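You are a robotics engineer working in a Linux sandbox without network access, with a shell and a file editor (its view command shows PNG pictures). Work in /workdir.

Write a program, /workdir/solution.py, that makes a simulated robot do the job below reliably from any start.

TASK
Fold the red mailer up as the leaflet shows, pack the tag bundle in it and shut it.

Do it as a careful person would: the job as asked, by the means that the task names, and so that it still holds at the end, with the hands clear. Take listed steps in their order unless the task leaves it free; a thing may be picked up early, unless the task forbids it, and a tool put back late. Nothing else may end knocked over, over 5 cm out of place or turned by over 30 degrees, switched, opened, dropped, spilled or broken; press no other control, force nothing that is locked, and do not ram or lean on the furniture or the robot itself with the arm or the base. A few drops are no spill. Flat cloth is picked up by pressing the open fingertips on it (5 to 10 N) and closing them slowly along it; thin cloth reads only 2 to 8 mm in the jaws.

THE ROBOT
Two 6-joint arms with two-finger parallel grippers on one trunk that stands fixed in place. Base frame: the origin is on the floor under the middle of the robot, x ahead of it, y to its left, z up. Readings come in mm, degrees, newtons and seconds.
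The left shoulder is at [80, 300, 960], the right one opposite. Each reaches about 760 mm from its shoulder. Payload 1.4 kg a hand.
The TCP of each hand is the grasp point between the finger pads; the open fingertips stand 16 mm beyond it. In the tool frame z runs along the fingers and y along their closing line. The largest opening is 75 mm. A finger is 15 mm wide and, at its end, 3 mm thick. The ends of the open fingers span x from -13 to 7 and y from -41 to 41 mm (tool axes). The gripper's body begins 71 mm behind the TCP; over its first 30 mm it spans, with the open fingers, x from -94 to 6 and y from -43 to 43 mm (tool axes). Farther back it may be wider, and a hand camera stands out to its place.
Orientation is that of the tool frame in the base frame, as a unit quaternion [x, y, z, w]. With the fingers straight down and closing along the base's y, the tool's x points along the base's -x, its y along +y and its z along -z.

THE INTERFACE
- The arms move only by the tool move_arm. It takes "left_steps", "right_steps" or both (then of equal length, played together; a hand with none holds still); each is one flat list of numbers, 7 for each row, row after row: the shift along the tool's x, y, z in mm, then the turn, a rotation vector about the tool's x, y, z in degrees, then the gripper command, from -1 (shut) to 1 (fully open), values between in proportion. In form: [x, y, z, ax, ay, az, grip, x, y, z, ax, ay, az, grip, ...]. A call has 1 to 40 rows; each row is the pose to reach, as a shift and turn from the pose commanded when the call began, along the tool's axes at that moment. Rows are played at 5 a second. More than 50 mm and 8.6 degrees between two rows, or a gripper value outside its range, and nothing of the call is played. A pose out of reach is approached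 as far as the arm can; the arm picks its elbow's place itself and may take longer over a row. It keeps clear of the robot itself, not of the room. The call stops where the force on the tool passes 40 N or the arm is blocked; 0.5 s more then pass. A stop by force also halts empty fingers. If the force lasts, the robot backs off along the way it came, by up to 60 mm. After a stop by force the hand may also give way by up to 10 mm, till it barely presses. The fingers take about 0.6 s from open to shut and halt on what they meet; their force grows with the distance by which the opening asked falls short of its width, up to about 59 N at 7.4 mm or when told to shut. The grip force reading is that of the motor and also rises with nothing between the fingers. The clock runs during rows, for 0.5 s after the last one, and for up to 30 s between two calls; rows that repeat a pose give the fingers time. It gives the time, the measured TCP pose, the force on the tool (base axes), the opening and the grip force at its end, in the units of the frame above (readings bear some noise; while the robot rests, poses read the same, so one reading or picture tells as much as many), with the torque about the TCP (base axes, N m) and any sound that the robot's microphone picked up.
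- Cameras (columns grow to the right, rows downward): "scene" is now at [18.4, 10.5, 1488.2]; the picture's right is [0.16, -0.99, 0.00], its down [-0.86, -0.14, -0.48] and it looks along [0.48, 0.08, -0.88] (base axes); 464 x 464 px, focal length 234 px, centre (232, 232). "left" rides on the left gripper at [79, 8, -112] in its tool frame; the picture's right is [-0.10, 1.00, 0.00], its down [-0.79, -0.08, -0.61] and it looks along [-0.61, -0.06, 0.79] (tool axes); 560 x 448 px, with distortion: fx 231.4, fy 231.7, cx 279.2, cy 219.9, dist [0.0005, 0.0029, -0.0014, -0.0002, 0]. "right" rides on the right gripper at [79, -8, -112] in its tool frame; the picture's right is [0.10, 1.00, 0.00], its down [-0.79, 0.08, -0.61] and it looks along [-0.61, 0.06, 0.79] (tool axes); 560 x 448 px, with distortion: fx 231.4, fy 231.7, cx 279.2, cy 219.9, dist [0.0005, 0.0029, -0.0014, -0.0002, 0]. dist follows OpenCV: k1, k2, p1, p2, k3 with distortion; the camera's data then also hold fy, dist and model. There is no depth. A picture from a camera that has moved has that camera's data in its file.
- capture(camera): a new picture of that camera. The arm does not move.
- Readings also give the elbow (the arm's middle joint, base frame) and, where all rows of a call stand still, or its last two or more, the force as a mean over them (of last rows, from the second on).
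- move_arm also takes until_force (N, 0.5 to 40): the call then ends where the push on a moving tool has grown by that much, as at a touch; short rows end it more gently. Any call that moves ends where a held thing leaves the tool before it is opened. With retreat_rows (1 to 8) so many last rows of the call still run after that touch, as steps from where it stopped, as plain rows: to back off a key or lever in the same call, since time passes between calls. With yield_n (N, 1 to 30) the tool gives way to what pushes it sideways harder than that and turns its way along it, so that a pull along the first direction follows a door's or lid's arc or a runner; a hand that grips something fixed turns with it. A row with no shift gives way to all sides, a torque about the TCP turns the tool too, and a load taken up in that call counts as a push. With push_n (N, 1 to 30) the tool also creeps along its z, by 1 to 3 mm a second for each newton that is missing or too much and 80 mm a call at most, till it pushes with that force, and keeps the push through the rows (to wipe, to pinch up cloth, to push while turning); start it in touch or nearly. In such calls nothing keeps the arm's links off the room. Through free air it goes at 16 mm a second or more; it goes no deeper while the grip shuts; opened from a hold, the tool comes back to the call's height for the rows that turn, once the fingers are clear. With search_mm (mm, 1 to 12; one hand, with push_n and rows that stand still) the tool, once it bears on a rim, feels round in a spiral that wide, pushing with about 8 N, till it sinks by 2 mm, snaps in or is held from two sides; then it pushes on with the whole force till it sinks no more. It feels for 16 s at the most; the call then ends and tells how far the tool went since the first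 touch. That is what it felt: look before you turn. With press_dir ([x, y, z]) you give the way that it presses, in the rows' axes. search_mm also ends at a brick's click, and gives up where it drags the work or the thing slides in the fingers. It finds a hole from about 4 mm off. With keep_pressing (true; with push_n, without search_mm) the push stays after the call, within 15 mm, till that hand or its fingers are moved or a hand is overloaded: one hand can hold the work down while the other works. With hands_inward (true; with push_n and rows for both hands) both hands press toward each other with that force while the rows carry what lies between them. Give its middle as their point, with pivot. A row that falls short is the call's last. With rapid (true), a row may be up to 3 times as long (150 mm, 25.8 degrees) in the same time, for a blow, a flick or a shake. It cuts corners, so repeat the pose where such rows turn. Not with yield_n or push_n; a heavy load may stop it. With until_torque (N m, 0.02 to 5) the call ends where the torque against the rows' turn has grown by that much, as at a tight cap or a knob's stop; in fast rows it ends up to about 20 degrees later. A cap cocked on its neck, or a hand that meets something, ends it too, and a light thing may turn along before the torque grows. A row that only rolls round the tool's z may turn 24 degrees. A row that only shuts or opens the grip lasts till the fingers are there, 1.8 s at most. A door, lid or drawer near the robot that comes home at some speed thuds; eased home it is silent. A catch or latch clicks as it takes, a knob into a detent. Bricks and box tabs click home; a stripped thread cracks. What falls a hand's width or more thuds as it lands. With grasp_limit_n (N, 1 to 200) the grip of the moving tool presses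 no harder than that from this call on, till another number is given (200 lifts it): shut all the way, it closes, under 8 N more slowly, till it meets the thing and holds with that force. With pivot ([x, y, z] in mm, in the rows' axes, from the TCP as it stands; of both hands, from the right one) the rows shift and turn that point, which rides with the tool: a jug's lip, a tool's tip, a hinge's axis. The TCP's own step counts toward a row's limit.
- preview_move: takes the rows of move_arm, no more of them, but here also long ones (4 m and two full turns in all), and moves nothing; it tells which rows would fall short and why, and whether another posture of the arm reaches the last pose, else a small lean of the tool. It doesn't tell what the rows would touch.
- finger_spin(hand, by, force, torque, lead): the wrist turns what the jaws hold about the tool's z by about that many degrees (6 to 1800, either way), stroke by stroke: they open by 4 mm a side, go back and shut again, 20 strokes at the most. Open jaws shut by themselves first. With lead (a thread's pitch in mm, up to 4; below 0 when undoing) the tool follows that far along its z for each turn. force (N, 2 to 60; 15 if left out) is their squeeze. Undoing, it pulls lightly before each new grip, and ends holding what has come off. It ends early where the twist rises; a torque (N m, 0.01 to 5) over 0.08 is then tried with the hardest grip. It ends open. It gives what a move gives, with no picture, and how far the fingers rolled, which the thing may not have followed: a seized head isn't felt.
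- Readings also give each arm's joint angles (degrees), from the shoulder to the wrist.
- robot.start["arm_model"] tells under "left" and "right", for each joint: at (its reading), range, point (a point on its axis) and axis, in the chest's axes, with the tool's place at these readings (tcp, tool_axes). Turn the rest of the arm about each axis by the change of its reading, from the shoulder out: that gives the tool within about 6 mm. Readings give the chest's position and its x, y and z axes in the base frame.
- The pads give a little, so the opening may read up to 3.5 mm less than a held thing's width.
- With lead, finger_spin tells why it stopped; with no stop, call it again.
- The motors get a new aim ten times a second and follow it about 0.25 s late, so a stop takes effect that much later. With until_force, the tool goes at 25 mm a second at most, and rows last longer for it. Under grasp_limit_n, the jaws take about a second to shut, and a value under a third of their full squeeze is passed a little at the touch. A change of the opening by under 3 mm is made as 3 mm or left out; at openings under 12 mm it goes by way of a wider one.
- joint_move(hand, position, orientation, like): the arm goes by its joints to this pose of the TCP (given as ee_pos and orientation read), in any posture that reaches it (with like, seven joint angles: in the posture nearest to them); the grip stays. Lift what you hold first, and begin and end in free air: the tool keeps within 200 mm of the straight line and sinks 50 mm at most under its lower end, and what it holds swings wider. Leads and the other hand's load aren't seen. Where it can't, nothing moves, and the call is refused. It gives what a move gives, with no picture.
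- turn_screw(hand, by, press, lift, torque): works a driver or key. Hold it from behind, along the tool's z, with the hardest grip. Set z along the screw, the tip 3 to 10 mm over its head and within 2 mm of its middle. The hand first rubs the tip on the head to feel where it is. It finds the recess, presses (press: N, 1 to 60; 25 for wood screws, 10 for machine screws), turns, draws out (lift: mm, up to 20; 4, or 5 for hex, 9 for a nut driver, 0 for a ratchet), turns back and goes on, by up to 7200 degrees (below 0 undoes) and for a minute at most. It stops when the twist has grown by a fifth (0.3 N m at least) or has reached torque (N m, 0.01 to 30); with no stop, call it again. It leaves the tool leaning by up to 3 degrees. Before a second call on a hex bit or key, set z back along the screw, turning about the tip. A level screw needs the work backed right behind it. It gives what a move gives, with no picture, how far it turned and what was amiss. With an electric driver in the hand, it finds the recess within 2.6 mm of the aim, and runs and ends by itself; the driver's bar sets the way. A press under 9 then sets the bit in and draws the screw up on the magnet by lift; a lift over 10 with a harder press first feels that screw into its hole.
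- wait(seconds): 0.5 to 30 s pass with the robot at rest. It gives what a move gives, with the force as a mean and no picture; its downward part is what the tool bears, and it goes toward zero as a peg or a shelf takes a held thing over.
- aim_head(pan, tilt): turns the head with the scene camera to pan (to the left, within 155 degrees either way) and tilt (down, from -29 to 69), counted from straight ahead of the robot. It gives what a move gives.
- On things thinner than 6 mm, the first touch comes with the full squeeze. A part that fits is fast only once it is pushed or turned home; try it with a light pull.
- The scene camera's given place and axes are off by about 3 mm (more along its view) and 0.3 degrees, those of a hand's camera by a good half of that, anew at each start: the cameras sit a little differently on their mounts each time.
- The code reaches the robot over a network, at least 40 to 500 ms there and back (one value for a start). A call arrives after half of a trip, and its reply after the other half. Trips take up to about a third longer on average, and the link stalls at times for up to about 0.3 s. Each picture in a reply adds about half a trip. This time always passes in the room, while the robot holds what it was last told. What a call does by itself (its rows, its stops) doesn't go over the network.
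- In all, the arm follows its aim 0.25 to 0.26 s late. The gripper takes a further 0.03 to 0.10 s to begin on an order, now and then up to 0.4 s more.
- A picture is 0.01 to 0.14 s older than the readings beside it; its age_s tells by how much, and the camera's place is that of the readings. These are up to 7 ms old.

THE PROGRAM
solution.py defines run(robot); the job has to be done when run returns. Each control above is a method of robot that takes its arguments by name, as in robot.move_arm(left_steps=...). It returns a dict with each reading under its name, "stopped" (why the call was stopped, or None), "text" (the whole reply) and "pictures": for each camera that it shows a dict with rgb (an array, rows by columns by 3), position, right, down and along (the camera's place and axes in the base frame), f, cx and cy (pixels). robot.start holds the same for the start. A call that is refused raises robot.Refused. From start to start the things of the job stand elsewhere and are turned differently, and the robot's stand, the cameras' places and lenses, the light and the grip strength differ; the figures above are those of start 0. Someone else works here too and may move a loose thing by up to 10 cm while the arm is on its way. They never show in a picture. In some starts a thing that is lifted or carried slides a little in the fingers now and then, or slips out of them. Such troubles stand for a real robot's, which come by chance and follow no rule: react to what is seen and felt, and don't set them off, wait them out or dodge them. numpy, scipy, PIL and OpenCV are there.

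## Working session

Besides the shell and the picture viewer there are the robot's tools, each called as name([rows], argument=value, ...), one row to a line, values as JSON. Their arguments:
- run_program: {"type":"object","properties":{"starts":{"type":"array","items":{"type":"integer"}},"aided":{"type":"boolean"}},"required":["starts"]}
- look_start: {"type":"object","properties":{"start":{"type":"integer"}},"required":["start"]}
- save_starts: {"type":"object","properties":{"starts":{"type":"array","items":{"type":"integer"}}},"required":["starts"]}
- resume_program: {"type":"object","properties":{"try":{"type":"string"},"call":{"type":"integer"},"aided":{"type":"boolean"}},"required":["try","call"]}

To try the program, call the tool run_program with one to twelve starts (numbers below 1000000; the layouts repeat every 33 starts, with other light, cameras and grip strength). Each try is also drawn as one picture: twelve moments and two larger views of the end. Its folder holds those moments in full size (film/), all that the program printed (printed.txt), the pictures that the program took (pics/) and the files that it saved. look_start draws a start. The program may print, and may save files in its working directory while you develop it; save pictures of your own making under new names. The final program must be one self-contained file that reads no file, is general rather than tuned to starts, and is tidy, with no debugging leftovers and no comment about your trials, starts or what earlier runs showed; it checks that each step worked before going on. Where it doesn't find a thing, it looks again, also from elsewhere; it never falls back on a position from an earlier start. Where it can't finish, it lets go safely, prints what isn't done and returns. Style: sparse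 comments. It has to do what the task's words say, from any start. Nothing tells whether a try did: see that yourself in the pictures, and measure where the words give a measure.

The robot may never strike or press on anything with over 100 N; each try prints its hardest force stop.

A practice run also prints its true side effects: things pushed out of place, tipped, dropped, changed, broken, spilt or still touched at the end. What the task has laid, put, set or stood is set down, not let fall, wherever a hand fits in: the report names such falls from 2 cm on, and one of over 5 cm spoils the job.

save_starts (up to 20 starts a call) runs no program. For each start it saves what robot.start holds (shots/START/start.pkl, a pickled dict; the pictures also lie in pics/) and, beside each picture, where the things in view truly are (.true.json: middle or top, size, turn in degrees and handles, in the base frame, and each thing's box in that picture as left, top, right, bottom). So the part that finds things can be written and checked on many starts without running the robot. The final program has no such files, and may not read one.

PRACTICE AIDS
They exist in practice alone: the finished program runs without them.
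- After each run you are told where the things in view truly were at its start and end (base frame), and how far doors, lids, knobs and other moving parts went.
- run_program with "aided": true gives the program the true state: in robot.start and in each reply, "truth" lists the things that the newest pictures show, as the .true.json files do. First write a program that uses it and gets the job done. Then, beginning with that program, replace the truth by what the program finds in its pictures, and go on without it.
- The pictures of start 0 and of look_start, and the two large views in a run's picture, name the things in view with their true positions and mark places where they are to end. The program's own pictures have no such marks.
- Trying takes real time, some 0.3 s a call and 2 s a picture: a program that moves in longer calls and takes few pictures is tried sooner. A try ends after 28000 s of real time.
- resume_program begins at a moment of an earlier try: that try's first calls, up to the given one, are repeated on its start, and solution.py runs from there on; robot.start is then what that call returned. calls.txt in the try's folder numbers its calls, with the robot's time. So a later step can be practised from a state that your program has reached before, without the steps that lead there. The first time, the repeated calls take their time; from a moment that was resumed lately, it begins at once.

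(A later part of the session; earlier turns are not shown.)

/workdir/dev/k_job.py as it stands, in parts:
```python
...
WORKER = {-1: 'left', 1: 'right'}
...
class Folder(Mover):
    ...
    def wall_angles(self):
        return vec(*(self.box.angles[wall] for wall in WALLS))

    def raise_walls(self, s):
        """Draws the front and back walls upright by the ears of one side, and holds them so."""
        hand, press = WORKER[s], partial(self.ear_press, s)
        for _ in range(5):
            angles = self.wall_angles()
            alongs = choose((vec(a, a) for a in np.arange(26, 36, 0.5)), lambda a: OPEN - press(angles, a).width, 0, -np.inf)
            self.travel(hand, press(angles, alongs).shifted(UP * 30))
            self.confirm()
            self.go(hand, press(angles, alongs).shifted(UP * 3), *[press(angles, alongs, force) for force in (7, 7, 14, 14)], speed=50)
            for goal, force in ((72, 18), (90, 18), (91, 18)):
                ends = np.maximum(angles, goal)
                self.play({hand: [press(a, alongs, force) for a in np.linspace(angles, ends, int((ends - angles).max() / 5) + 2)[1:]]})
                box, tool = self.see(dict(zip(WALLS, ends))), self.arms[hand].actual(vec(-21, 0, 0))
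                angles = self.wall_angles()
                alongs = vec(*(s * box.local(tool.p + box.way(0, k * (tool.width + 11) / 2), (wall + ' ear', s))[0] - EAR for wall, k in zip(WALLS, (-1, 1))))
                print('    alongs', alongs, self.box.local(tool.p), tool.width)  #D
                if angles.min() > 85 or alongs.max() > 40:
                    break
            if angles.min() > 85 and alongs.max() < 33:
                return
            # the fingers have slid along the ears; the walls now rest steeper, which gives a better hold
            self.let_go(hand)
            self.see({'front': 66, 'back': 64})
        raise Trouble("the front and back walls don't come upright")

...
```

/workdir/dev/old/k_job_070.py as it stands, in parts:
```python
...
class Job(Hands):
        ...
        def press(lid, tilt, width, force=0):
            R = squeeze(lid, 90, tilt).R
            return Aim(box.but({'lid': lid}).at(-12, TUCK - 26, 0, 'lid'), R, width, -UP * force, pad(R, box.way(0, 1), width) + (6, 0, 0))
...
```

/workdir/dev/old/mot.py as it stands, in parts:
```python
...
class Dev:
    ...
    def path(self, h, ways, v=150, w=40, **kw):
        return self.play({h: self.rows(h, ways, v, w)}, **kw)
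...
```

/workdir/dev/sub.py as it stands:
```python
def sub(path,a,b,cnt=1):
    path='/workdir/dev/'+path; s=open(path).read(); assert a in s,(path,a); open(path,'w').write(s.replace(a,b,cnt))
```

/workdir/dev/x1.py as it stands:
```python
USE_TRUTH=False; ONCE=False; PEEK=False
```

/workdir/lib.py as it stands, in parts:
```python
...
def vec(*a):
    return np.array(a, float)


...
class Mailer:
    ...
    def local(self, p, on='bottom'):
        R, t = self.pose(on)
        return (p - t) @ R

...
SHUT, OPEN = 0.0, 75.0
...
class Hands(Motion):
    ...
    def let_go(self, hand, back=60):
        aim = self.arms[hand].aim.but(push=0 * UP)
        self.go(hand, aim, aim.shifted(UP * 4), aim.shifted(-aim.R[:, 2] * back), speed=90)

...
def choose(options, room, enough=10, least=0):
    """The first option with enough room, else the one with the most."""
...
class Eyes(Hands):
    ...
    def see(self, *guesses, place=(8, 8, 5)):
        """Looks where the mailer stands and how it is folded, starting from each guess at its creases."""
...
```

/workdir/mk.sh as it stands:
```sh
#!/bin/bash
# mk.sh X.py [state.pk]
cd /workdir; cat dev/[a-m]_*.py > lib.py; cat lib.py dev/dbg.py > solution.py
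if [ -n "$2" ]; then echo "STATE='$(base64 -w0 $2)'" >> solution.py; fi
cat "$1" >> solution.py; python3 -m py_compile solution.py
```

```bash
cd /workdir; ./o | grep -v ' r at' | tail -13; grep -B3 -A6 Trouble runs/106_start0/out.txt | cut -c1-190; grep -B3 -A4 Trouble runs/106_start24/out.txt | cut -c1-190
```

```text
    tuck width 1.5
 430 fold_tuck slr [447.  99. -87.] e[-0.2 -1.1 -0.2] 0.91/469 lid=-2 tuck=63
 435 bend_tuck slr [448.  99. -86.] e[ 0.8 -0.3  0. ] 0.92/442 lid=17 tuck=111
    reach 31.4
438    bend_tuck l at[-12.8  -9.  103.4] err[-0.8 -0.3 -0.7] push[ 0.   1.4 -0.8] F[-1.4 -2.9 -1.5] w33.4
        [446. 102. -86.] lid=26 tuck=123
442    lid l at[-11.5 -31.1  43. ] err[0.5 1.  2.2] push[ 0.2  4.5 -4.9] F[ 0.2  0.6 -3.4] w32.7
        [449. 101. -87.] lid=72 tuck=122
448    lid l at[-11.9 -15.   46.3] err[0.1 2.6 0.9] push[ -0.2  -1.4 -11.3] F[  0.4  -1.1 -12.9] w56.2
        [434. 102. -84.] lid=91 tuck=88
 454 inspect_lid sl [436.  99. -84.] e[ 0.6  0.  -0.1] 0.95/527 lid=84/92 tuck=96/88
 458 inspect_lid sr [436.  99. -84.] e[ 0.6 -0.5 -0.2] 0.93/534 lid=89 tuck=85
== end call 459 t=867 cpu=4
   298 bundle [399.  -97.   88.5] 0.92 [0.8 1.4 0.5] ([398.0, -98.0, 751.0], 0)
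 303 carry_bundle sr [415.  80. -91.] e[-1.   6.1 -0.1] 0.76/291 lid=-20
   ! 304 ['stopped in row 6 (right hand): the held thing left the tool; the commanded pose is now the measured one']
Trouble: the arm stopped: stopped in row 6 (right hand): the held thing left the tool; the commanded pose is now the measured one
    304 take:659 < play:644 < together:681 < go:671 < carry_bundle:1309 < pack:1963 < attempt:1999 [ 19.8 488.6 298.7 412.5 144.3 224.7  67.   33.8 143.3]
   309 bundle [403.  -79.   91.5] 0.88 [-1.2  0.4  0.5] ([404.0, -79.0, 751.0], 0)
   311 bundle [405.  -79.   91.5] 0.93 [0.8 0.4 0.5] ([404.0, -79.0, 751.0], 0)
 316 carry_bundle sr [416.  75. -90.] e[-0.4  1.1  0.3] 0.72/253 lid=-22/-17
 321 pack s [417.  74. -90.] e[-0.5 -0.1  0.2] 0.85/287 lid=-21?
   322 bundle [418.  77.  90.] 0.85 [-0.2  0.4  0. ] ([418.0, 77.0, 753.0], 0)
 138 hold sr [307.  97. -80.] e[ 0.4 -0.5 -0.2] 0.90/399 front=1 back=66 lid=-13
 142 front_wall sr [306.  98. -79.] e[-0.2 -0.5  0. ] 0.90/330 front=1 back=61 lid=-14
 149 front_wall slr [308.  98. -80.] e[-0.2 -1.4 -0.1] 0.90/351 front=1 back=61 lid=-14
Trouble: the front wall doesn't lift
    149 front_wall:1629 < attempt:1999 [ 21.   72.7  34.6  38.8  14.3  77.3  26.   21.8 229.4]
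 154 attempt s [307.  99. -80.] e[0.5 0.1 0.2] 0.91/292 front=0? back=60? lid=-13
 157 hold sr [308.  98. -80.] e[ 0.4 -0.6 -0.1] 0.92/416 front=1 back=60 lid=-14
 161 front_wall sr [307.  99. -80.] e[-0.2  0.2  0.1] 0.88/323 front=1 back=60 lid=-13
--
 300 raise_walls sl [408.  78. -90.] e[0.9 0.5 0. ] 0.88/390 front=93 back=67 lid=-20 Lfe=93 Lbe=85 Ro=-1 Rt=6/0 Ri=-5? Rfe=93 Rbe=91
    alongs [24.6 48.5] [-78.2  -5.3  38.3] 17.8
 303 raise_walls sl [406.  77. -91.] e[ 0.3 -0.4 -0.1] 0.90/501 front=67 back=66 lid=-20 Lfe=93 Lbe=85 Ro=-1 Rt=7? Ri=-5? Rfe=90 Rbe=90
Trouble: the front and back walls don't come upright
    303 raise_walls:1493 < side:1782 < attempt:1999 [ 27.3 619.4 417.7 487.6 184.3 195.8  49.2  26.7 149. ]
 306 attempt s [405.  78. -91.] e[-0.6 -0.3  0. ] 0.91/365 front=73? back=67? lid=-22? Lfe=93 Lbe=87 Ro=-2? Rt=7? Ri=-5? Rfe=90? Rbe=92?
 309 raise_walls sl [405.  77. -91.] e[-0.3 -0.4 -0.2] 0.89/419 front=67 back=67 lid=-18 Lfe=93 Lbe=86 Ro=-0? Rt=6? Ri=-5? Rfe=91 Rbe=92
 313 raise_walls sl [404.  78. -91.] e[-1.3 -0.2  0.1] 0.88/372 front=71 back=69 lid=-20 Lfe=93 Lbe=86 Ro=0 Rt=5? Ri=-5? Rfe=90 Rbe=91
```

```bash
cd /workdir
sed -n '/== 5/,/== 6/p' runs/106_start24/out.txt | cut -c1-175; sed -n '/== 5/,/== 6/p' runs/106_start27/out.txt | cut -c1-175 | head -14
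```

```text
== 5 right side wall call 226 t=413 cpu=18
 229 raise_walls sl [411.  76. -90.] e[ 0.4 -0.6 -0.1] 0.83/395 front=53 back=49 lid=-15 Lfe=94 Lbe=87 Ro=-1 Rt=-1? Ri=3? Rfe=91 Rbe=91
 233 raise_walls sl [410.  76. -90.] e[-0.8  0.  -0.1] 0.88/384 front=73 back=72 lid=-19 Lfe=94 Lbe=87 Ro=1 Rt=-4? Ri=3? Rfe=90 Rbe=91
    alongs [34.8 32.5] [-76.    1.2  45.9] 38.8
 236 raise_walls sl [411.  76. -90.] e[ 0.2  0.1 -0.2] 0.84/385 front=89 back=89 lid=-17 Lfe=93 Lbe=87 Ro=0 Rt=-1? Ri=2? Rfe=95/91 Rbe=92
    alongs [34.  33.2] [-76.7   0.3  37.8] 15.4
 239 raise_walls sl [410.  76. -90.] e[-0.1 -0.2  0. ] 0.90/512 front=67 back=66 lid=-19 Lfe=93 Lbe=87 Ro=-2 Rt=2? Ri=2? Rfe=91 Rbe=92
 242 raise_walls sl [410.  75. -90.] e[-0.  -1.  -0.3] 0.90/418 front=67 back=67 lid=-17 Lfe=93 Lbe=90 Ro=-0? Rt=3? Ri=-2? Rfe=91 Rbe=91
 246 raise_walls sl [410.  76. -90.] e[-0.4 -0.1 -0.1] 0.91/372 front=72 back=71 lid=-21 Lfe=93 Lbe=90 Ro=0 Rt=4? Ri=-4? Rfe=90 Rbe=91
    alongs [24.5 29. ] [-76.4  -2.2  47.6] 55.6
 249 raise_walls sl [410.  77. -90.] e[ 0.6  0.3 -0.2] 0.87/372 front=89 back=82 lid=-19 Lfe=93 Lbe=90 Ro=-0 Rt=7? Ri=-6? Rfe=93 Rbe=91
    alongs [23.6 35.9] [-76.   -3.9  42. ] 28.0
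 252 raise_walls sl [410.  77. -90.] e[ 0.5  0.4 -0.2] 0.87/381 front=92 back=86 lid=-18 Lfe=93 Lbe=90 Ro=-0 Rt=6? Ri=-7? Rfe=94 Rbe=91
    alongs [24.4 38.5] [-75.9  -5.3  39.1] 19.6
 255 raise_walls sl [410.  76. -90.] e[ 0.1 -0.3  0. ] 0.91/508 front=67 back=66 lid=-19 Lfe=93 Lbe=87 Ro=-1 Rt=8? Ri=-6? Rfe=91 Rbe=91
 258 raise_walls sl [410.  76. -90.] e[ 0.3 -0.3 -0. ] 0.90/420 front=67 back=67 lid=-18 Lfe=93 Lbe=89 Ro=-1? Rt=7? Ri=-5? Rfe=91 Rbe=91
 262 raise_walls sl [409.  77. -90.] e[-0.6 -0.2  0.1] 0.90/372 front=72 back=73 lid=-22 Lfe=93 Lbe=89 Ro=0? Rt=4? Ri=-4? Rfe=90 Rbe=91
    alongs [24.7 28.2] [-77.5  -2.1  47.3] 54.9
 265 raise_walls sl [409.  78. -90.] e[ 0.1  0.7 -0.2] 0.86/366 front=91 back=81 lid=-17 Lfe=93 Lbe=88 Ro=-0 Rt=7/0 Ri=-5? Rfe=92 Rbe=91
    alongs [22.7 36.3] [-76.8  -3.3  41.6] 27.3
 268 raise_walls sl [409.  78. -90.] e[ 0.5  0.5 -0.3] 0.88/385 front=90 back=86 lid=-18 Lfe=93 Lbe=88 Ro=-1 Rt=6/0 Ri=-5? Rfe=92 Rbe=91
    alongs [23.5 38.3] [-76.8  -5.9  39.7] 21.7
 271 raise_walls sl [409.  77. -90.] e[-0.3 -0.2 -0. ] 0.90/498 front=67 back=66 lid=-19 Lfe=93 Lbe=83 Ro=-0 Rt=6? Ri=-5? Rfe=90 Rbe=91
 274 raise_walls sl [409.  77. -90.] e[ 0.2 -0.  -0.1] 0.90/420 front=67 back=67 lid=-18 Lfe=93 Lbe=88 Ro=-1? Rt=8? Ri=-6? Rfe=91 Rbe=91
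 278 raise_walls sl [408.  77. -90.] e[-1.   0.5  0.1] 0.90/368 front=73 back=72 lid=-19 Lfe=93 Lbe=88 Ro=1? Rt=6? Ri=-6? Rfe=89 Rbe=91
    alongs [25.9 27.4] [-77.7  -0.5  47.6] 54.9
 281 raise_walls sl [409.  78. -90.] e[ 0.2  0.8 -0.2] 0.87/372 front=90 back=83 lid=-18 Lfe=93 Lbe=87 Ro=-0 Rt=8/0 Ri=-7? Rfe=96/91 Rbe=91
    alongs [23.9 33.9] [-76.3  -2.7  41.7] 28.3
 284 raise_walls sl [409.  78. -90.] e[ 0.5  0.6 -0.1] 0.88/392 front=91 back=87 lid=-17 Lfe=93 Lbe=87 Ro=-1 Rt=9? Ri=-8? Rfe=95/91 Rbe=103/91
    alongs [25.1 35.6] [-77.5  -4.   39. ] 21.0
 287 raise_walls sl [408.  76. -90.] e[-0.3 -0.7 -0. ] 0.90/504 front=67 back=66 lid=-20 Lfe=93 Lbe=84 Ro=-0 Rt=7? Ri=-6? Rfe=90 Rbe=91
 290 raise_walls sl [408.  76. -90.] e[-0.1 -0.6 -0.1] 0.90/420 front=67 back=67 lid=-18 Lfe=93 Lbe=86 Ro=-0? Rt=7? Ri=-6? Rfe=91 Rbe=91
 294 raise_walls sl [407.  77. -90.] e[-1.2  0.1  0. ] 0.91/370 front=72 back=71 lid=-20 Lfe=93 Lbe=86 Ro=1 Rt=5? Ri=-5? Rfe=89 Rbe=91
    alongs [25.3 28.7] [-75.9  -1.6  47.8] 55.6
 297 raise_walls sl [408.  79. -90.] e[0.1 1.  0.1] 0.85/365 front=90 back=77 lid=-18 Lfe=93/97 Lbe=86 Ro=0 Rt=6/0 Ri=-4? Rfe=91 Rbe=92
    alongs [22.9 39.1] [-75.3  -3.9  43. ] 28.0
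 300 raise_walls sl [408.  78. -90.] e[0.9 0.5 0. ] 0.88/390 front=93 back=67 lid=-20 Lfe=93 Lbe=85 Ro=-1 Rt=6/0 Ri=-5? Rfe=93 Rbe=91
    alongs [24.6 48.5] [-78.2  -5.3  38.3] 17.8
 303 raise_walls sl [406.  77. -91.] e[ 0.3 -0.4 -0.1] 0.90/501 front=67 back=66 lid=-20 Lfe=93 Lbe=85 Ro=-1 Rt=7? Ri=-5? Rfe=90 Rbe=90
Trouble: the front and back walls don't come upright
    303 raise_walls:1493 < side:1782 < attempt:1999 [ 27.3 619.4 417.7 487.6 184.3 195.8  49.2  26.7 149. ]
 306 attempt s [405.  78. -91.] e[-0.6 -0.3  0. ] 0.91/365 front=73? back=67? lid=-22? Lfe=93 Lbe=87 Ro=-2? Rt=7? Ri=-5? Rfe=90? Rbe=92?
 309 raise_walls sl [405.  77. -91.] e[-0.3 -0.4 -0.2] 0.89/419 front=67 back=67 lid=-18 Lfe=93 Lbe=86 Ro=-0? Rt=6? Ri=-5? Rfe=91 Rbe=92
 313 raise_walls sl [404.  78. -91.] e[-1.3 -0.2  0.1] 0.88/372 front=71 back=69 lid=-20 Lfe=93 Lbe=86 Ro=0 Rt=5? Ri=-5? Rfe=90 Rbe=91
    alongs [30.6 25.7] [-76.9   3.2  48.1] 55.6
 316 raise_walls sl [406.  78. -91.] e[ 0.2  0.5 -0.3] 0.89/392 front=91 back=90 lid=-17 Lfe=93 Lbe=86 Ro=-1 Rt=6? Ri=-4? Rfe=101/91 Rbe=91
    alongs [30.2 27.1] [-77.6   1.8  39.4] 23.4
 323 lift_side slr [407.  77. -91.] e[ 1.3 -0.8 -0.2] 0.90/479 front=91 back=89 lid=-17 Lfe=93 Lbe=89 Ro=-1 Rt=18 Ri=8 Rfe=102/91 Rbe=93
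   ! 335 ['heard: click']
 341 attempt s [406.  78. -90.] e[ 0.4 -0.5  0.2] 0.90/319 lid=-18? Lfe=93 Lbe=88
== 6 left side wall call 341 t=536 cpu=23
== 5 right side wall call 200 t=425 cpu=16
 203 raise_walls sl [411.  75. -90.] e[ 0.8 -0.3  0.1] 0.86/396 front=53 back=49 lid=-17 Lfe=97 Lbe=91 Ro=0 Rt=-2? Ri=3? Rfe=93 Rbe=92
 207 raise_walls sl [411.  76. -90.] e[-0.2  0.3 -0.1] 0.90/384 front=70 back=73 lid=-20 Lfe=97 Lbe=91 Ro=1 Rt=-2? Ri=1? Rfe=90 Rbe=91
    alongs [36.8 29.5] [-74.7   2.9  47.2] 42.8
 210 raise_walls sl [411.  76. -90.] e[0.2 0.2 0.1] 0.81/364 front=87 back=91 lid=-18 Lfe=96 Lbe=91 Ro=0 Rt=-0? Ri=-0? Rfe=96/92 Rbe=93
    alongs [37.7 31.9] [-74.    1.6  37.6] 13.4
 213 raise_walls sl [410.  75. -90.] e[-0.1 -0.2  0.2] 0.88/502 front=67 back=67 lid=-18 Lfe=96 Lbe=91 Ro=-0 Rt=3? Ri=-1? Rfe=92 Rbe=92
 216 raise_walls sl [411.  76. -90.] e[0.2 0.  0. ] 0.89/414 front=67 back=67 lid=-19 Lfe=96 Lbe=91 Ro=-0? Rt=4? Ri=-2? Rfe=92 Rbe=92
 220 raise_walls sl [410.  76. -90.] e[-0.   0.1 -0.2] 0.90/365 front=72 back=72 lid=-20 Lfe=96 Lbe=91 Ro=1? Rt=3? Ri=-4? Rfe=90 Rbe=91
    alongs [24.5 29.3] [-75.   -2.6  47.9] 55.9
 223 raise_walls sl [411.  76. -90.] e[0.5 0.2 0.1] 0.83/341 front=88 back=85 lid=-21 Lfe=96 Lbe=91 Ro=0 Rt=6/0 Ri=-6? Rfe=95 Rbe=92
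    alongs [24.4 34.1] [-74.3  -4.   41.9] 27.7
 226 raise_walls sl [411.  76. -90.] e[0.6 0.4 0.2] 0.88/492 front=67 back=67 lid=-20 Lfe=96 Lbe=92 Ro=-1 Rt=7? Ri=-6? Rfe=91 Rbe=91
 229 raise_walls sl [411.  76. -90.] e[ 0.6 -0.1  0. ] 0.90/416 front=67 back=67 lid=-19 Lfe=96 Lbe=91 Ro=-0? Rt=8? Ri=-7? Rfe=92 Rbe=91
```

```bash
cd /workdir; for d in runs/106_*; do echo -n "${d#runs/106_}: "; grep -B1 alongs $d/out.txt | grep -v '^--' | paste - - | sed -E 's/.*front=([0-9]+)[^ ]* back=([0-9]+).*alongs \[ *([0-9.]+) +([0-9.]+) *\] \[ *[-0-9.]+ +([-0-9.]+) .*/\1,\2(\3,\4)v\5/' | head -9 | tr '\n' ' '; echo; done
```

```text
start0: 70,68(38.,30.2)v4.8 86,89(39.8,30.1)v3.7 74,71(26.6,26.4)v1.2 91,89(26.3,26.9)v0.5 
start19: 69,67(39.1,30.1)v5.5 69,92(48.3,30.)v3.6 73,71(28.1,25.9)v1.9 87,90(28.9,25.7)v0.7 
start22: 65,67(40.6,33.3)v3.2 73,73(26.2,25.9)v0. 91,85(24.9,29.7)v-0.4 
start23: 70,69(36.6,32.1)v2.8 87,89(38.5,32.4)v2.4 73,70(26.6,27.4)v0.8 92,89(25.7,28.)v-0.3 
start24: 73,72(34.8,32.5)v1.2 89,89(34.,33.2)v0.3 72,71(24.5,29.)v-2.2 89,82(23.6,35.9)v-3.9 92,86(24.4,38.5)v-5.3 72,73(24.7,28.2)v-2.1 91,81(22.7,36.3)v-3.3 90,86(23.5,38.3)v-5.9 73,72(25.9,27.4)v-0.5 
start27: 70,73(36.8,29.5)v2.9 87,91(37.7,31.9)v1.6 72,72(24.5,29.3)v-2.6 88,85(24.4,34.1)v-4. 72,73(25.8,27.7)v-1.6 89,89(26.,29.8)v-1.8 
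start28: 70,69(36.8,32.4)v2.7 91,92(37.1,32.4)v2.1 74,71(26.8,26.7)v1.2 92,89(26.4,27.8)v0.2 
start29: 71,69(32.9,32.8)v0.6 90,87(32.,34.5)v-0.2 72,70(25.6,29.)v-1.1 91,85(23.3,31.5)v-2. 
start30: 69,68(32.9,34.5)v-0.7 94,88(30.1,37.1)v-1.6 73,71(24.7,28.9)v-1.5 92,83(23.3,34.3)v-2.3 95,85(22.8,38.4)v-4.5 73,72(25.3,28.1)v-1. 93,85(23.1,32.5)v-2. 93,89(23.6,32.2)v-2.8 
start31: 69,68(37.4,30.9)v3.9 88,91(38.7,31.8)v2.5 71,69(28.4,26.1)v2.1 91,90(28.,26.7)v1.1 
start32: 69,70(36.9,31.)v2.8 89,90(37.2,31.8)v2.2 74,71(26.,26.7)v1. 90,89(26.7,28.3)v-0.5 
start5: 71,69(36.5,30.6)v3.7 88,89(37.1,31.7)v2.4 75,71(25.2,27.2)v0.6 93,86(23.5,30.1)v-1. 
```

```bash
cd /workdir; python3 - <<'E'
import sys; sys.path.insert(0,'dev')
from sub import sub
sub('k_job.py','''        hand, press = WORKER[s], partial(self.ear_press, s)
        for _ in range(5):
            angles = self.wall_angles()
            alongs = choose((vec(a, a) for a in np.arange(26, 36, 0.5)), lambda a: OPEN - press(angles, a).width, 0, -np.inf)
''','''        hand, press, drift = WORKER[s], partial(self.ear_press, s), 0
        for _ in range(5):
            angles = self.wall_angles()
            aside = np.interp(angles.min(), (50, 66), (-0.5, 1.5)) - drift
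            alongs = choose((vec(a + aside, a - aside) for a in np.arange(26, 36, 0.5)), lambda a: OPEN - press(angles, a).width, 0, -np.inf)
''')
sub('k_job.py','''            self.let_go(hand)
            self.see({'front': 66, 'back': 64})
''','''            drift += np.clip((box.local(tool.p)[1] - 0.8) / 2, -2, 2)
            self.let_go(hand)
            self.see({'front': 66, 'back': 64})
''')
E
./mk.sh dev/x1.py; cat dev/h_move.py
```

```text
# ---------------------------------------------------------------- moving the blank and the bundle about

SPOTS = [vec(u, v, CARD) for u, v in ((-104, 0), (104, 0), (0, 138), (0, 0), (0, -66), (-155, 0), (155, 0), (0, 203))]
BLANK = card_points(Mailer((0, 0, 0)))[::2] - TABLE * UP
FACES = [vec(u, v, 0) for u, v in ((1, 0), (0, 1), (-1, 0), (0, -1))]
GRIP_STYLES = [(tilt, turn, flip) for tilt in (0, 10, 20, 30, 40) for turn in (0, 180) for flip in (1, -1)]


def blank_points(place):
    return BLANK @ spin([0, 0, place[2]]).T + vec(*place[:2], TABLE)


def places_between(*stops, step=12):
    path = [stops[0]]
    for a, b in zip(stops, stops[1:]):
        count = int((np.linalg.norm((b - a)[:2]) + 2.4 * abs(b[2] - a[2])) / step) + 1
        path += [a + (b - a) * (i + 1) / count for i in range(count)]
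    return path


def outward(hand, p):
    """The bearing and distance of a point from a shoulder."""
    x, y = (p - shoulder(hand))[:2]
    return np.degrees(np.arctan2(y, x)), np.hypot(x, y)


def leaning(hand, p, tilt):
    """The shut fingers on a point, the hand leaning toward its shoulder."""
    out = outward(hand, p)[0]
    R = frame(pointing(out - 15 * SIGN[hand], tilt), -pointing(out, 90))
    return Aim(p, R, tip=lowest_tip(R))


def bundle_grip(bundle, style, lift=0.0, width=OPEN):
    tilt, turn, flip = style
    R = bundle.R @ spin([0, 0, turn]) @ frame(vec(-sin(tilt), 0, -cos(tilt)), vec(flip, 0, 0))
    return Aim(bundle.origin + UP * (7 + lift) + R[:, 2] * (8, 8, 0), R, width, tip=lowest_tip(R) * (1, 0, 1))


class Mover(Eyes):
    @property
    def first_place(self):
        """Where the left hand reaches the tip of the flat lid."""
        return vec(max(380, self.table.front + 52), 110, 0)

    @property
    def edge_place(self):
        """Where the front wall sticks out over the table's edge."""
        return vec(self.table.front + 79, 100, -80) if self.table.front < 345 else vec(self.table.front + 73, 100, -90)

    @property
    def bench_place(self):
        return vec(max(410, self.table.front + 54), max(75, self.table.right + 220), -90)

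    def blank_room(self, place, bundle):
        points = blank_points(place)
        return min(self.table.leaflet_gap(points), points[:, 0].min() - 130, self.table.margin(Mailer(place).at(0, 45)) - 25,
                   99 if bundle is None else bundle.gap(points))

    def route(self, bundle):
        """Places along which the flat blank gets to the first place, and whether they have room enough."""
        start, goal = self.box.place, self.first_place
        turn = -wrap(start[2])
        goals = [vec(*goal[:2], start[2] + t) for t in (turn, turn - 360 * np.sign(turn))[:1 + (abs(turn) > 120)]]
        needed = min(self.blank_room(start, bundle) - 3, self.blank_room(goal, bundle) - 3, 18)

        options = [(start, end) for end in goals] + [
            (start, *[vec(goal[0] + x, goal[1] + y, start[2] + share * (end[2] - start[2])) for share in shares], end)
            for end in goals for x in (-35, 0, 30, 60, 90) for y in (-40, 0, 40, 85, 130) for shares in ((0,), (0.5,), (1,), (0, 1))]

        def room(stops):
            return min(self.blank_room(place, bundle) for place in places_between(*stops, step=25))
        stops = choose(sorted(options, key=self.effort), room, needed, -np.inf)
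        return stops, room(stops) >= needed

    def effort(self, stops):
        """A route's length, and more for flaps that droop beyond the table's edge and catch on it as they come back."""
        x, _, turn = np.array(places_between(*stops)).T
        depth = np.clip([(OUTLINES[name][:, :2] @ [cos(turn), -sin(turn)]).max(0) + x - self.table.front for name in CREASES], -15, 15)
        return 12 * len(x) + 3 * (depth - np.minimum.accumulate(depth, axis=1)).max(1).sum()

    def shove_plan(self, path):
        """Fingertips of both hands on the flat blank along a path of its places, or None."""
        checked = [Mailer(path[i]) for i in np.linspace(0, len(path) - 1, 5).astype(int)]
        things = None if self.bundle is None else self.bundle.points()
        best = 2, None
        for spots in ((a, b) for a in SPOTS for b in SPOTS if np.linalg.norm(a - b) > 145):
            points = [[blank.at(*spot) for spot in spots] for blank in checked]
            far = [max(outward(hand, p[k])[1] for p in points) for k, hand in enumerate(HANDS)]
            if max(far) > 640 or min(min(a[1] - b[1] - 10, *map(self.table.margin, (a, b))) for a, b in points) < 12:
                continue
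            tilts = [np.clip((d - 440) / 3.6, 12, 44) for d in far]
            aims = [[leaning(hand, p[k], tilts[k]) for k, hand in enumerate(HANDS)] for p in points]
            best = max(best, (min(min(self.room('left', [a], b, things), self.room('right', [b], a, things)) for a, b in aims),
                              (spots, tilts)), key=lambda x: x[0])
            if best[0] > 12:
                break
        if best[1]:
            return {hand: [leaning(hand, Mailer(place).at(*spot), tilt) for place in path]
                    for hand, spot, tilt in zip(HANDS, *best[1])}

    def drag(self, rows, force, speed=80):
        """Presses fingertips down, takes along what lies under them, and lifts them."""
        self.together({h: [r[0].shifted(UP * 3), r[0].but(push=-UP * 4), r[0].but(push=-UP * force)] for h, r in rows.items()}, 50)
        pulls = {}
        for hand, aims in rows.items():
            ways = np.gradient([a.p for a in aims], axis=0)
            ways /= np.linalg.norm(ways, axis=1, keepdims=True) + 0.5
            drawn = [a.but(push=force * (0.55 * way - UP)) for a, way in zip(aims, ways)]
            pulls[hand] = drawn + [drawn[-1], aims[-1].but(push=-force * UP)]
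        self.together(pulls, speed)
        self.together({hand: [aims[-1], aims[-1].shifted(UP * 30)] for hand, aims in rows.items()}, 60)

    def bring_blank(self):
        """Shoves and turns the flat blank to the first place."""
        caught = False
        for _ in range(20):
            blank = self.box
            miss = self.first_place - blank.place
            if np.abs(miss[:2]).max() < 15 and abs(wrap(miss[2])) < 7:
                return self.park()
            *stops, end = self.route(self.bundle)[0]
            past = end - stops[-1]
            path = places_between(*stops, end + np.clip(past / 2, (-4, -4, -8), (4, 4, 8)))
            plans = (self.shove_plan(path[:count]) for count in dict.fromkeys(min(n, len(path)) for n in (16, 12, 9, 6, 3)))
            rows = next(filter(None, plans), None) or self.pull_plan()
            for hand in HANDS:
                if hand not in rows or self.room(OTHER[hand], [rows.get(OTHER[hand], rows[hand])[0]], alone=False) < 10:
                    self.park(hand)
            for hand, aims in rows.items():
                self.travel(hand, aims[0].shifted(UP * 30))
            if apart(self.see(), blank) < 8:
                self.drag({hand: aims[:-1:3] + aims[-1:] if caught else aims for hand, aims in rows.items()}, 14, 240 if caught else 80)
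                self.box = planned = blank.at_place(path[len(rows['left']) - 1] if len(rows) == 2 else (*self.first_place[:2], blank.place[2]))
                caught = apart(self.see(place=(15, 15, 12)), planned) > 0.6 * apart(blank, planned) > 25
        raise Trouble("the flat mailer doesn't go to its place")

    def pull_plan(self):
        """One fingertip draws the blank to where both hands reach it."""
        start, end = self.box.at(0, 25, CARD), self.box.at_place((*self.first_place[:2], self.box.place[2])).at(0, 25, CARD)
        hand = min(HANDS, key=lambda h: outward(h, start)[1])
        tilt = np.clip((outward(hand, start)[1] - 440) / 3.6, 12, 44)
        return {hand: [leaning(hand, start + (end - start) * t, tilt) for t in np.linspace(0, 1, int(np.linalg.norm(end - start) / 12) + 2)]}

    def bundle_room(self, bundle):
        """How far a bundle stays from where the mailer is going to be worked on."""
        blanks = [blank_points(place) for place in places_between(self.first_place, self.edge_place, step=50)]
        x, y, _ = side = np.mgrid[-135:136:15, -255:1:15, 0:1].reshape(3, -1)
        side = side.T + vec(*self.bench_place[:2], TABLE)
        return min(bundle.gap(np.vstack(blanks + [side[np.abs(x) < 80], blank_points(self.bench_place)])),
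                   bundle.gap(side[(x < 60 - 0.33 * y) & (x > 0.12 * y - 82)]) + 21)

    def clear_bundle(self):
        """Puts the bundle aside if it lies in the way of the folding."""
        for _ in range(4):
            bundle = self.bundle or self.find_bundle()
            if (bundle.gap(card_points(self.box)) > 3 and self.bundle_room(bundle) > 8 and self.route(bundle)[1]
                    and outward('right', bundle.origin)[1] < 625):
                return self.park()
            table, card = self.table, card_points(self.box)

            def merit(place):
                gaps = (self.bundle_room(place), place.gap(card), table.leaflet_gap(place.points()) - 15, table.margin(place.origin) - 15,
                        place.origin[1] - table.right - 30 * abs(sin(place.place[2])))
                return min(*gaps, 30) + min(gaps) / 10 - max(outward('right', place.origin)[1] - 520, 0) / 6 - apart(place, bundle) / 100
            places = [Bundle((x, y, turn)) for x in np.arange(table.front + 60, table.front + 400, 25)
                      for y in table.right + vec(42, 65, 90) for turn in (0, 25, 55, 90)]
            places = sorted(places, key=merit, reverse=True)[:14]
            places = [place for place in places[:8] if self.route(place)[1]] + places
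            if np.linalg.norm(places[0].origin - bundle.origin) < 15 and merit(places[0]) < merit(bundle) + 4:
                return self.park()
            if not any(self.carry_bundle(place) for place in places):
                self.drag_bundle(places[0].origin)
            self.park()
            self.see()
            self.find_bundle()

    def in_box(self, bundle):
        u, v, _ = self.box.local(bundle.origin)
        return self.box.angles['outer', 1] > 80 and abs(u) < SIDE and abs(v) < WALL

    def way_over_table(self, goal):
        """Places and heights that take the bundle, low over the table, to its goal or to the side of the box."""
        start, stops = self.bundle.place, [goal.place]
        if self.in_box(self.bundle):
            return [(self.bundle, 6)]
        if self.in_box(goal):
            u, v, _ = self.box.local(self.bundle.origin)
            stops = [vec(*self.box.at(u, v)[:2], bundle.place[2])
                     for u, v, bundle in ((max(u, 195), v, self.bundle), (195, -8, goal), (168, -8, goal))]
        places = [Bundle(place) for place in places_between(start, *stops, step=35)]
        walls = card_points(self.box)
        walls = walls[np.abs(walls[:, 2] - TABLE - 25) < 18]
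        low = 12 if not len(walls) or min(place.gap(walls) for place in places[1:]) > 6 else 56
        return [(place, low) for place in places]

    def way_down(self, start, goal):
        """Places and heights that take the bundle on to its goal, only just over the box's wall."""
        if not self.in_box(goal):
            return [(goal, 6), (goal, 0)]
        stops = [] if self.in_box(start) else [(155, -10, 58), (90, -8, 58), (25, -5, 57), (0, -2, 54)]
        return [(Bundle(goal.place + (*self.box.way(u, v)[:2], 0)), up) for u, v, up in stops + [(0, 0, 7), (0, 0, CARD)]]

    def carry_plan(self, goal):
        """A style of grip and the goal, turned either way round, that the right arm reaches all the way; or None."""
        card = card_points(self.box, ['bottom'])
        card = card[card[:, 2] > TABLE + 4]

        def room(plan):
            style, end = plan
            ends = [bundle_grip(self.bundle, style, 60), bundle_grip(end, style, 56)]
            if self.room('right', ends) < 4:
                return self.gaps.min()
            stops = [(self.bundle, 0)] + self.way_over_table(end) + self.way_down(self.bundle, end)
            way = [bundle_grip(place, style, up, 58) for place, up in stops]
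            # over the box, the hand may nudge the open lid
            spare = [-4 if not self.in_box(place) else 3 if up > 30 else 13 for place, up in stops]
            return min(self.room('right', ends + way), *(hand_gap(aim, card).min(initial=99) + x for aim, x in zip(way, spare)))
        goals = [Bundle(goal.like(self.bundle).place + (0, 0, turn)) for turn in (0, 180, -180)]
        goals = [end for end in goals if abs(end.place[2] - self.bundle.place[2]) < 140]
        plan = choose(((style, end) for style in GRIP_STYLES for end in goals), room, 8, -np.inf)
        return plan if room(plan) >= 4 else None

    def carry_bundle(self, goal):
        """Takes the bundle to a place on the table or in the box; False if the arm can't."""
        hand = 'right'
        for _ in range(4):
            plan = self.carry_plan(goal)
            if plan is None:
                return False
            style, goal = plan
            self.travel(hand, bundle_grip(self.bundle, style, 60))
            expected, self.bundle = self.bundle, search_bundle(self.look(hand), self.bundle.origin) or self.find_bundle()
            self.bundled()  #D
            self.bundle = self.bundle.like(expected)
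            if apart(self.bundle, expected) < 9 and not self.parked(hand):
                break
        else:
            raise Trouble("the tag bundle doesn't lie still")
        start, box, way = self.bundle, self.box, self.way_over_table(goal)
        grasp = bundle_grip(start, style, CARD, 66) if self.in_box(start) else bundle_grip(start, style)
        self.go(hand, grasp.shifted(UP * 45), grasp, speed=80)
        self.go(hand, *[grasp.but(width=SHUT)] * 6, grasp_limit_n=20)
        self.check_hold()
        self.bundle = None
        self.go(hand, *[bundle_grip(place, style, up, SHUT) for place, up in way])
        if self.in_box(goal):
            goal = Bundle(goal.place + self.see().place - box.place)
        *way, over, put = (bundle_grip(place, style, up, SHUT) for place, up in way[-1:] + self.way_down(start, goal))
        self.check_hold()
        self.go(hand, *way)
        self.check_hold()
        self.go(hand, over, put.but(push=-UP * 3), speed=50)
        self.go(hand, *[put.but(width=61)] * 3, put.shifted(UP * 20, width=61), put.shifted(UP * 55, width=61), speed=80)
        self.bundle = goal
        return True

    def check_hold(self):
        if not 48 < self.arms['right'].width < 60:
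            raise Trouble("the tag bundle isn't in the fingers")

    def drag_plan(self, spots, pull):
        """Rows for a fingertip that starts at one of these spots of the bundle and goes along a pull, or None."""
        hand, card = 'right', card_points(self.box)

        def fingertip(start, share, roll, azimuth):
            out, far = outward(hand, start + pull * share)
            tilt = np.clip((max(far, outward(hand, start)[1] - 60) - 430) / 4, 20, 66)
            R = frame(pointing(out + azimuth, tilt), -pointing(out + azimuth, 90)) @ spin([0, 0, roll])
            return Aim(start + pull * share, R, tip=lowest_tip(R))

        def room(aims):
            return self.room(hand, aims[::3], card=card)
        starts = sorted((self.bundle.origin + self.bundle.R @ spot for spot in spots), key=lambda p: outward(hand, p)[1])
        rows = choose(([fingertip(start, share, roll, azimuth) for share in np.linspace(0, 1, 13)] for start in starts[:2]
                       for azimuth in (0, 20, -15) for roll in (30, -30, 55, -55, 90, -90, 0)), room, 4, -np.inf)
        return rows if rows and room(rows) > 0 else None

    def drag_bundle(self, goal):
        """Draws the bundle toward a place with a fingertip: hooked over its far edge, on its top, or against its side."""
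        hand, failed = 'right', 0
        for _ in range(6):
            bundle = self.bundle
            pull = (goal - bundle.origin) * 140 / max(np.linalg.norm(goal - bundle.origin), 140)
            behind = [face for face in FACES if bundle.R @ face @ pull <= -0.6 * np.linalg.norm(pull)]
            far = [face for face in behind if bundle.R @ face @ pointing(outward(hand, bundle.origin)[0], 90) > 0.3]
            kinds = ([face * (62, 37, 0) + (u * face[1], 0, 19) for face in far for u in (-30, 0, 30)],
                     [vec(u, 0, 22) for u in (-25, 25)], [face * (64, 39, 0) + UP * 14 for face in behind])
            plans = [rows for spots in kinds if (rows := self.drag_plan(spots, pull))]
            if not plans:
                raise Trouble("the right arm doesn't reach the tag bundle")
            rows = plans[failed % len(plans)]
            self.travel(hand, rows[0].shifted(UP * 35))
            self.bundle = search_bundle(self.look(hand), bundle.origin) or search_bundle(self.look('scene')) or bundle
            self.bundled()  #D
            if np.linalg.norm(self.bundle.origin - bundle.origin) < 10:
                self.drag({hand: rows}, 7)
                self.bundle = Bundle(bundle.place + pull)
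                self.park(hand)
                if (self.find_bundle().origin - bundle.origin) @ pull >= 0.2 * pull @ pull:
                    return
                failed += 1
        raise Trouble("the tag bundle doesn't move")
```

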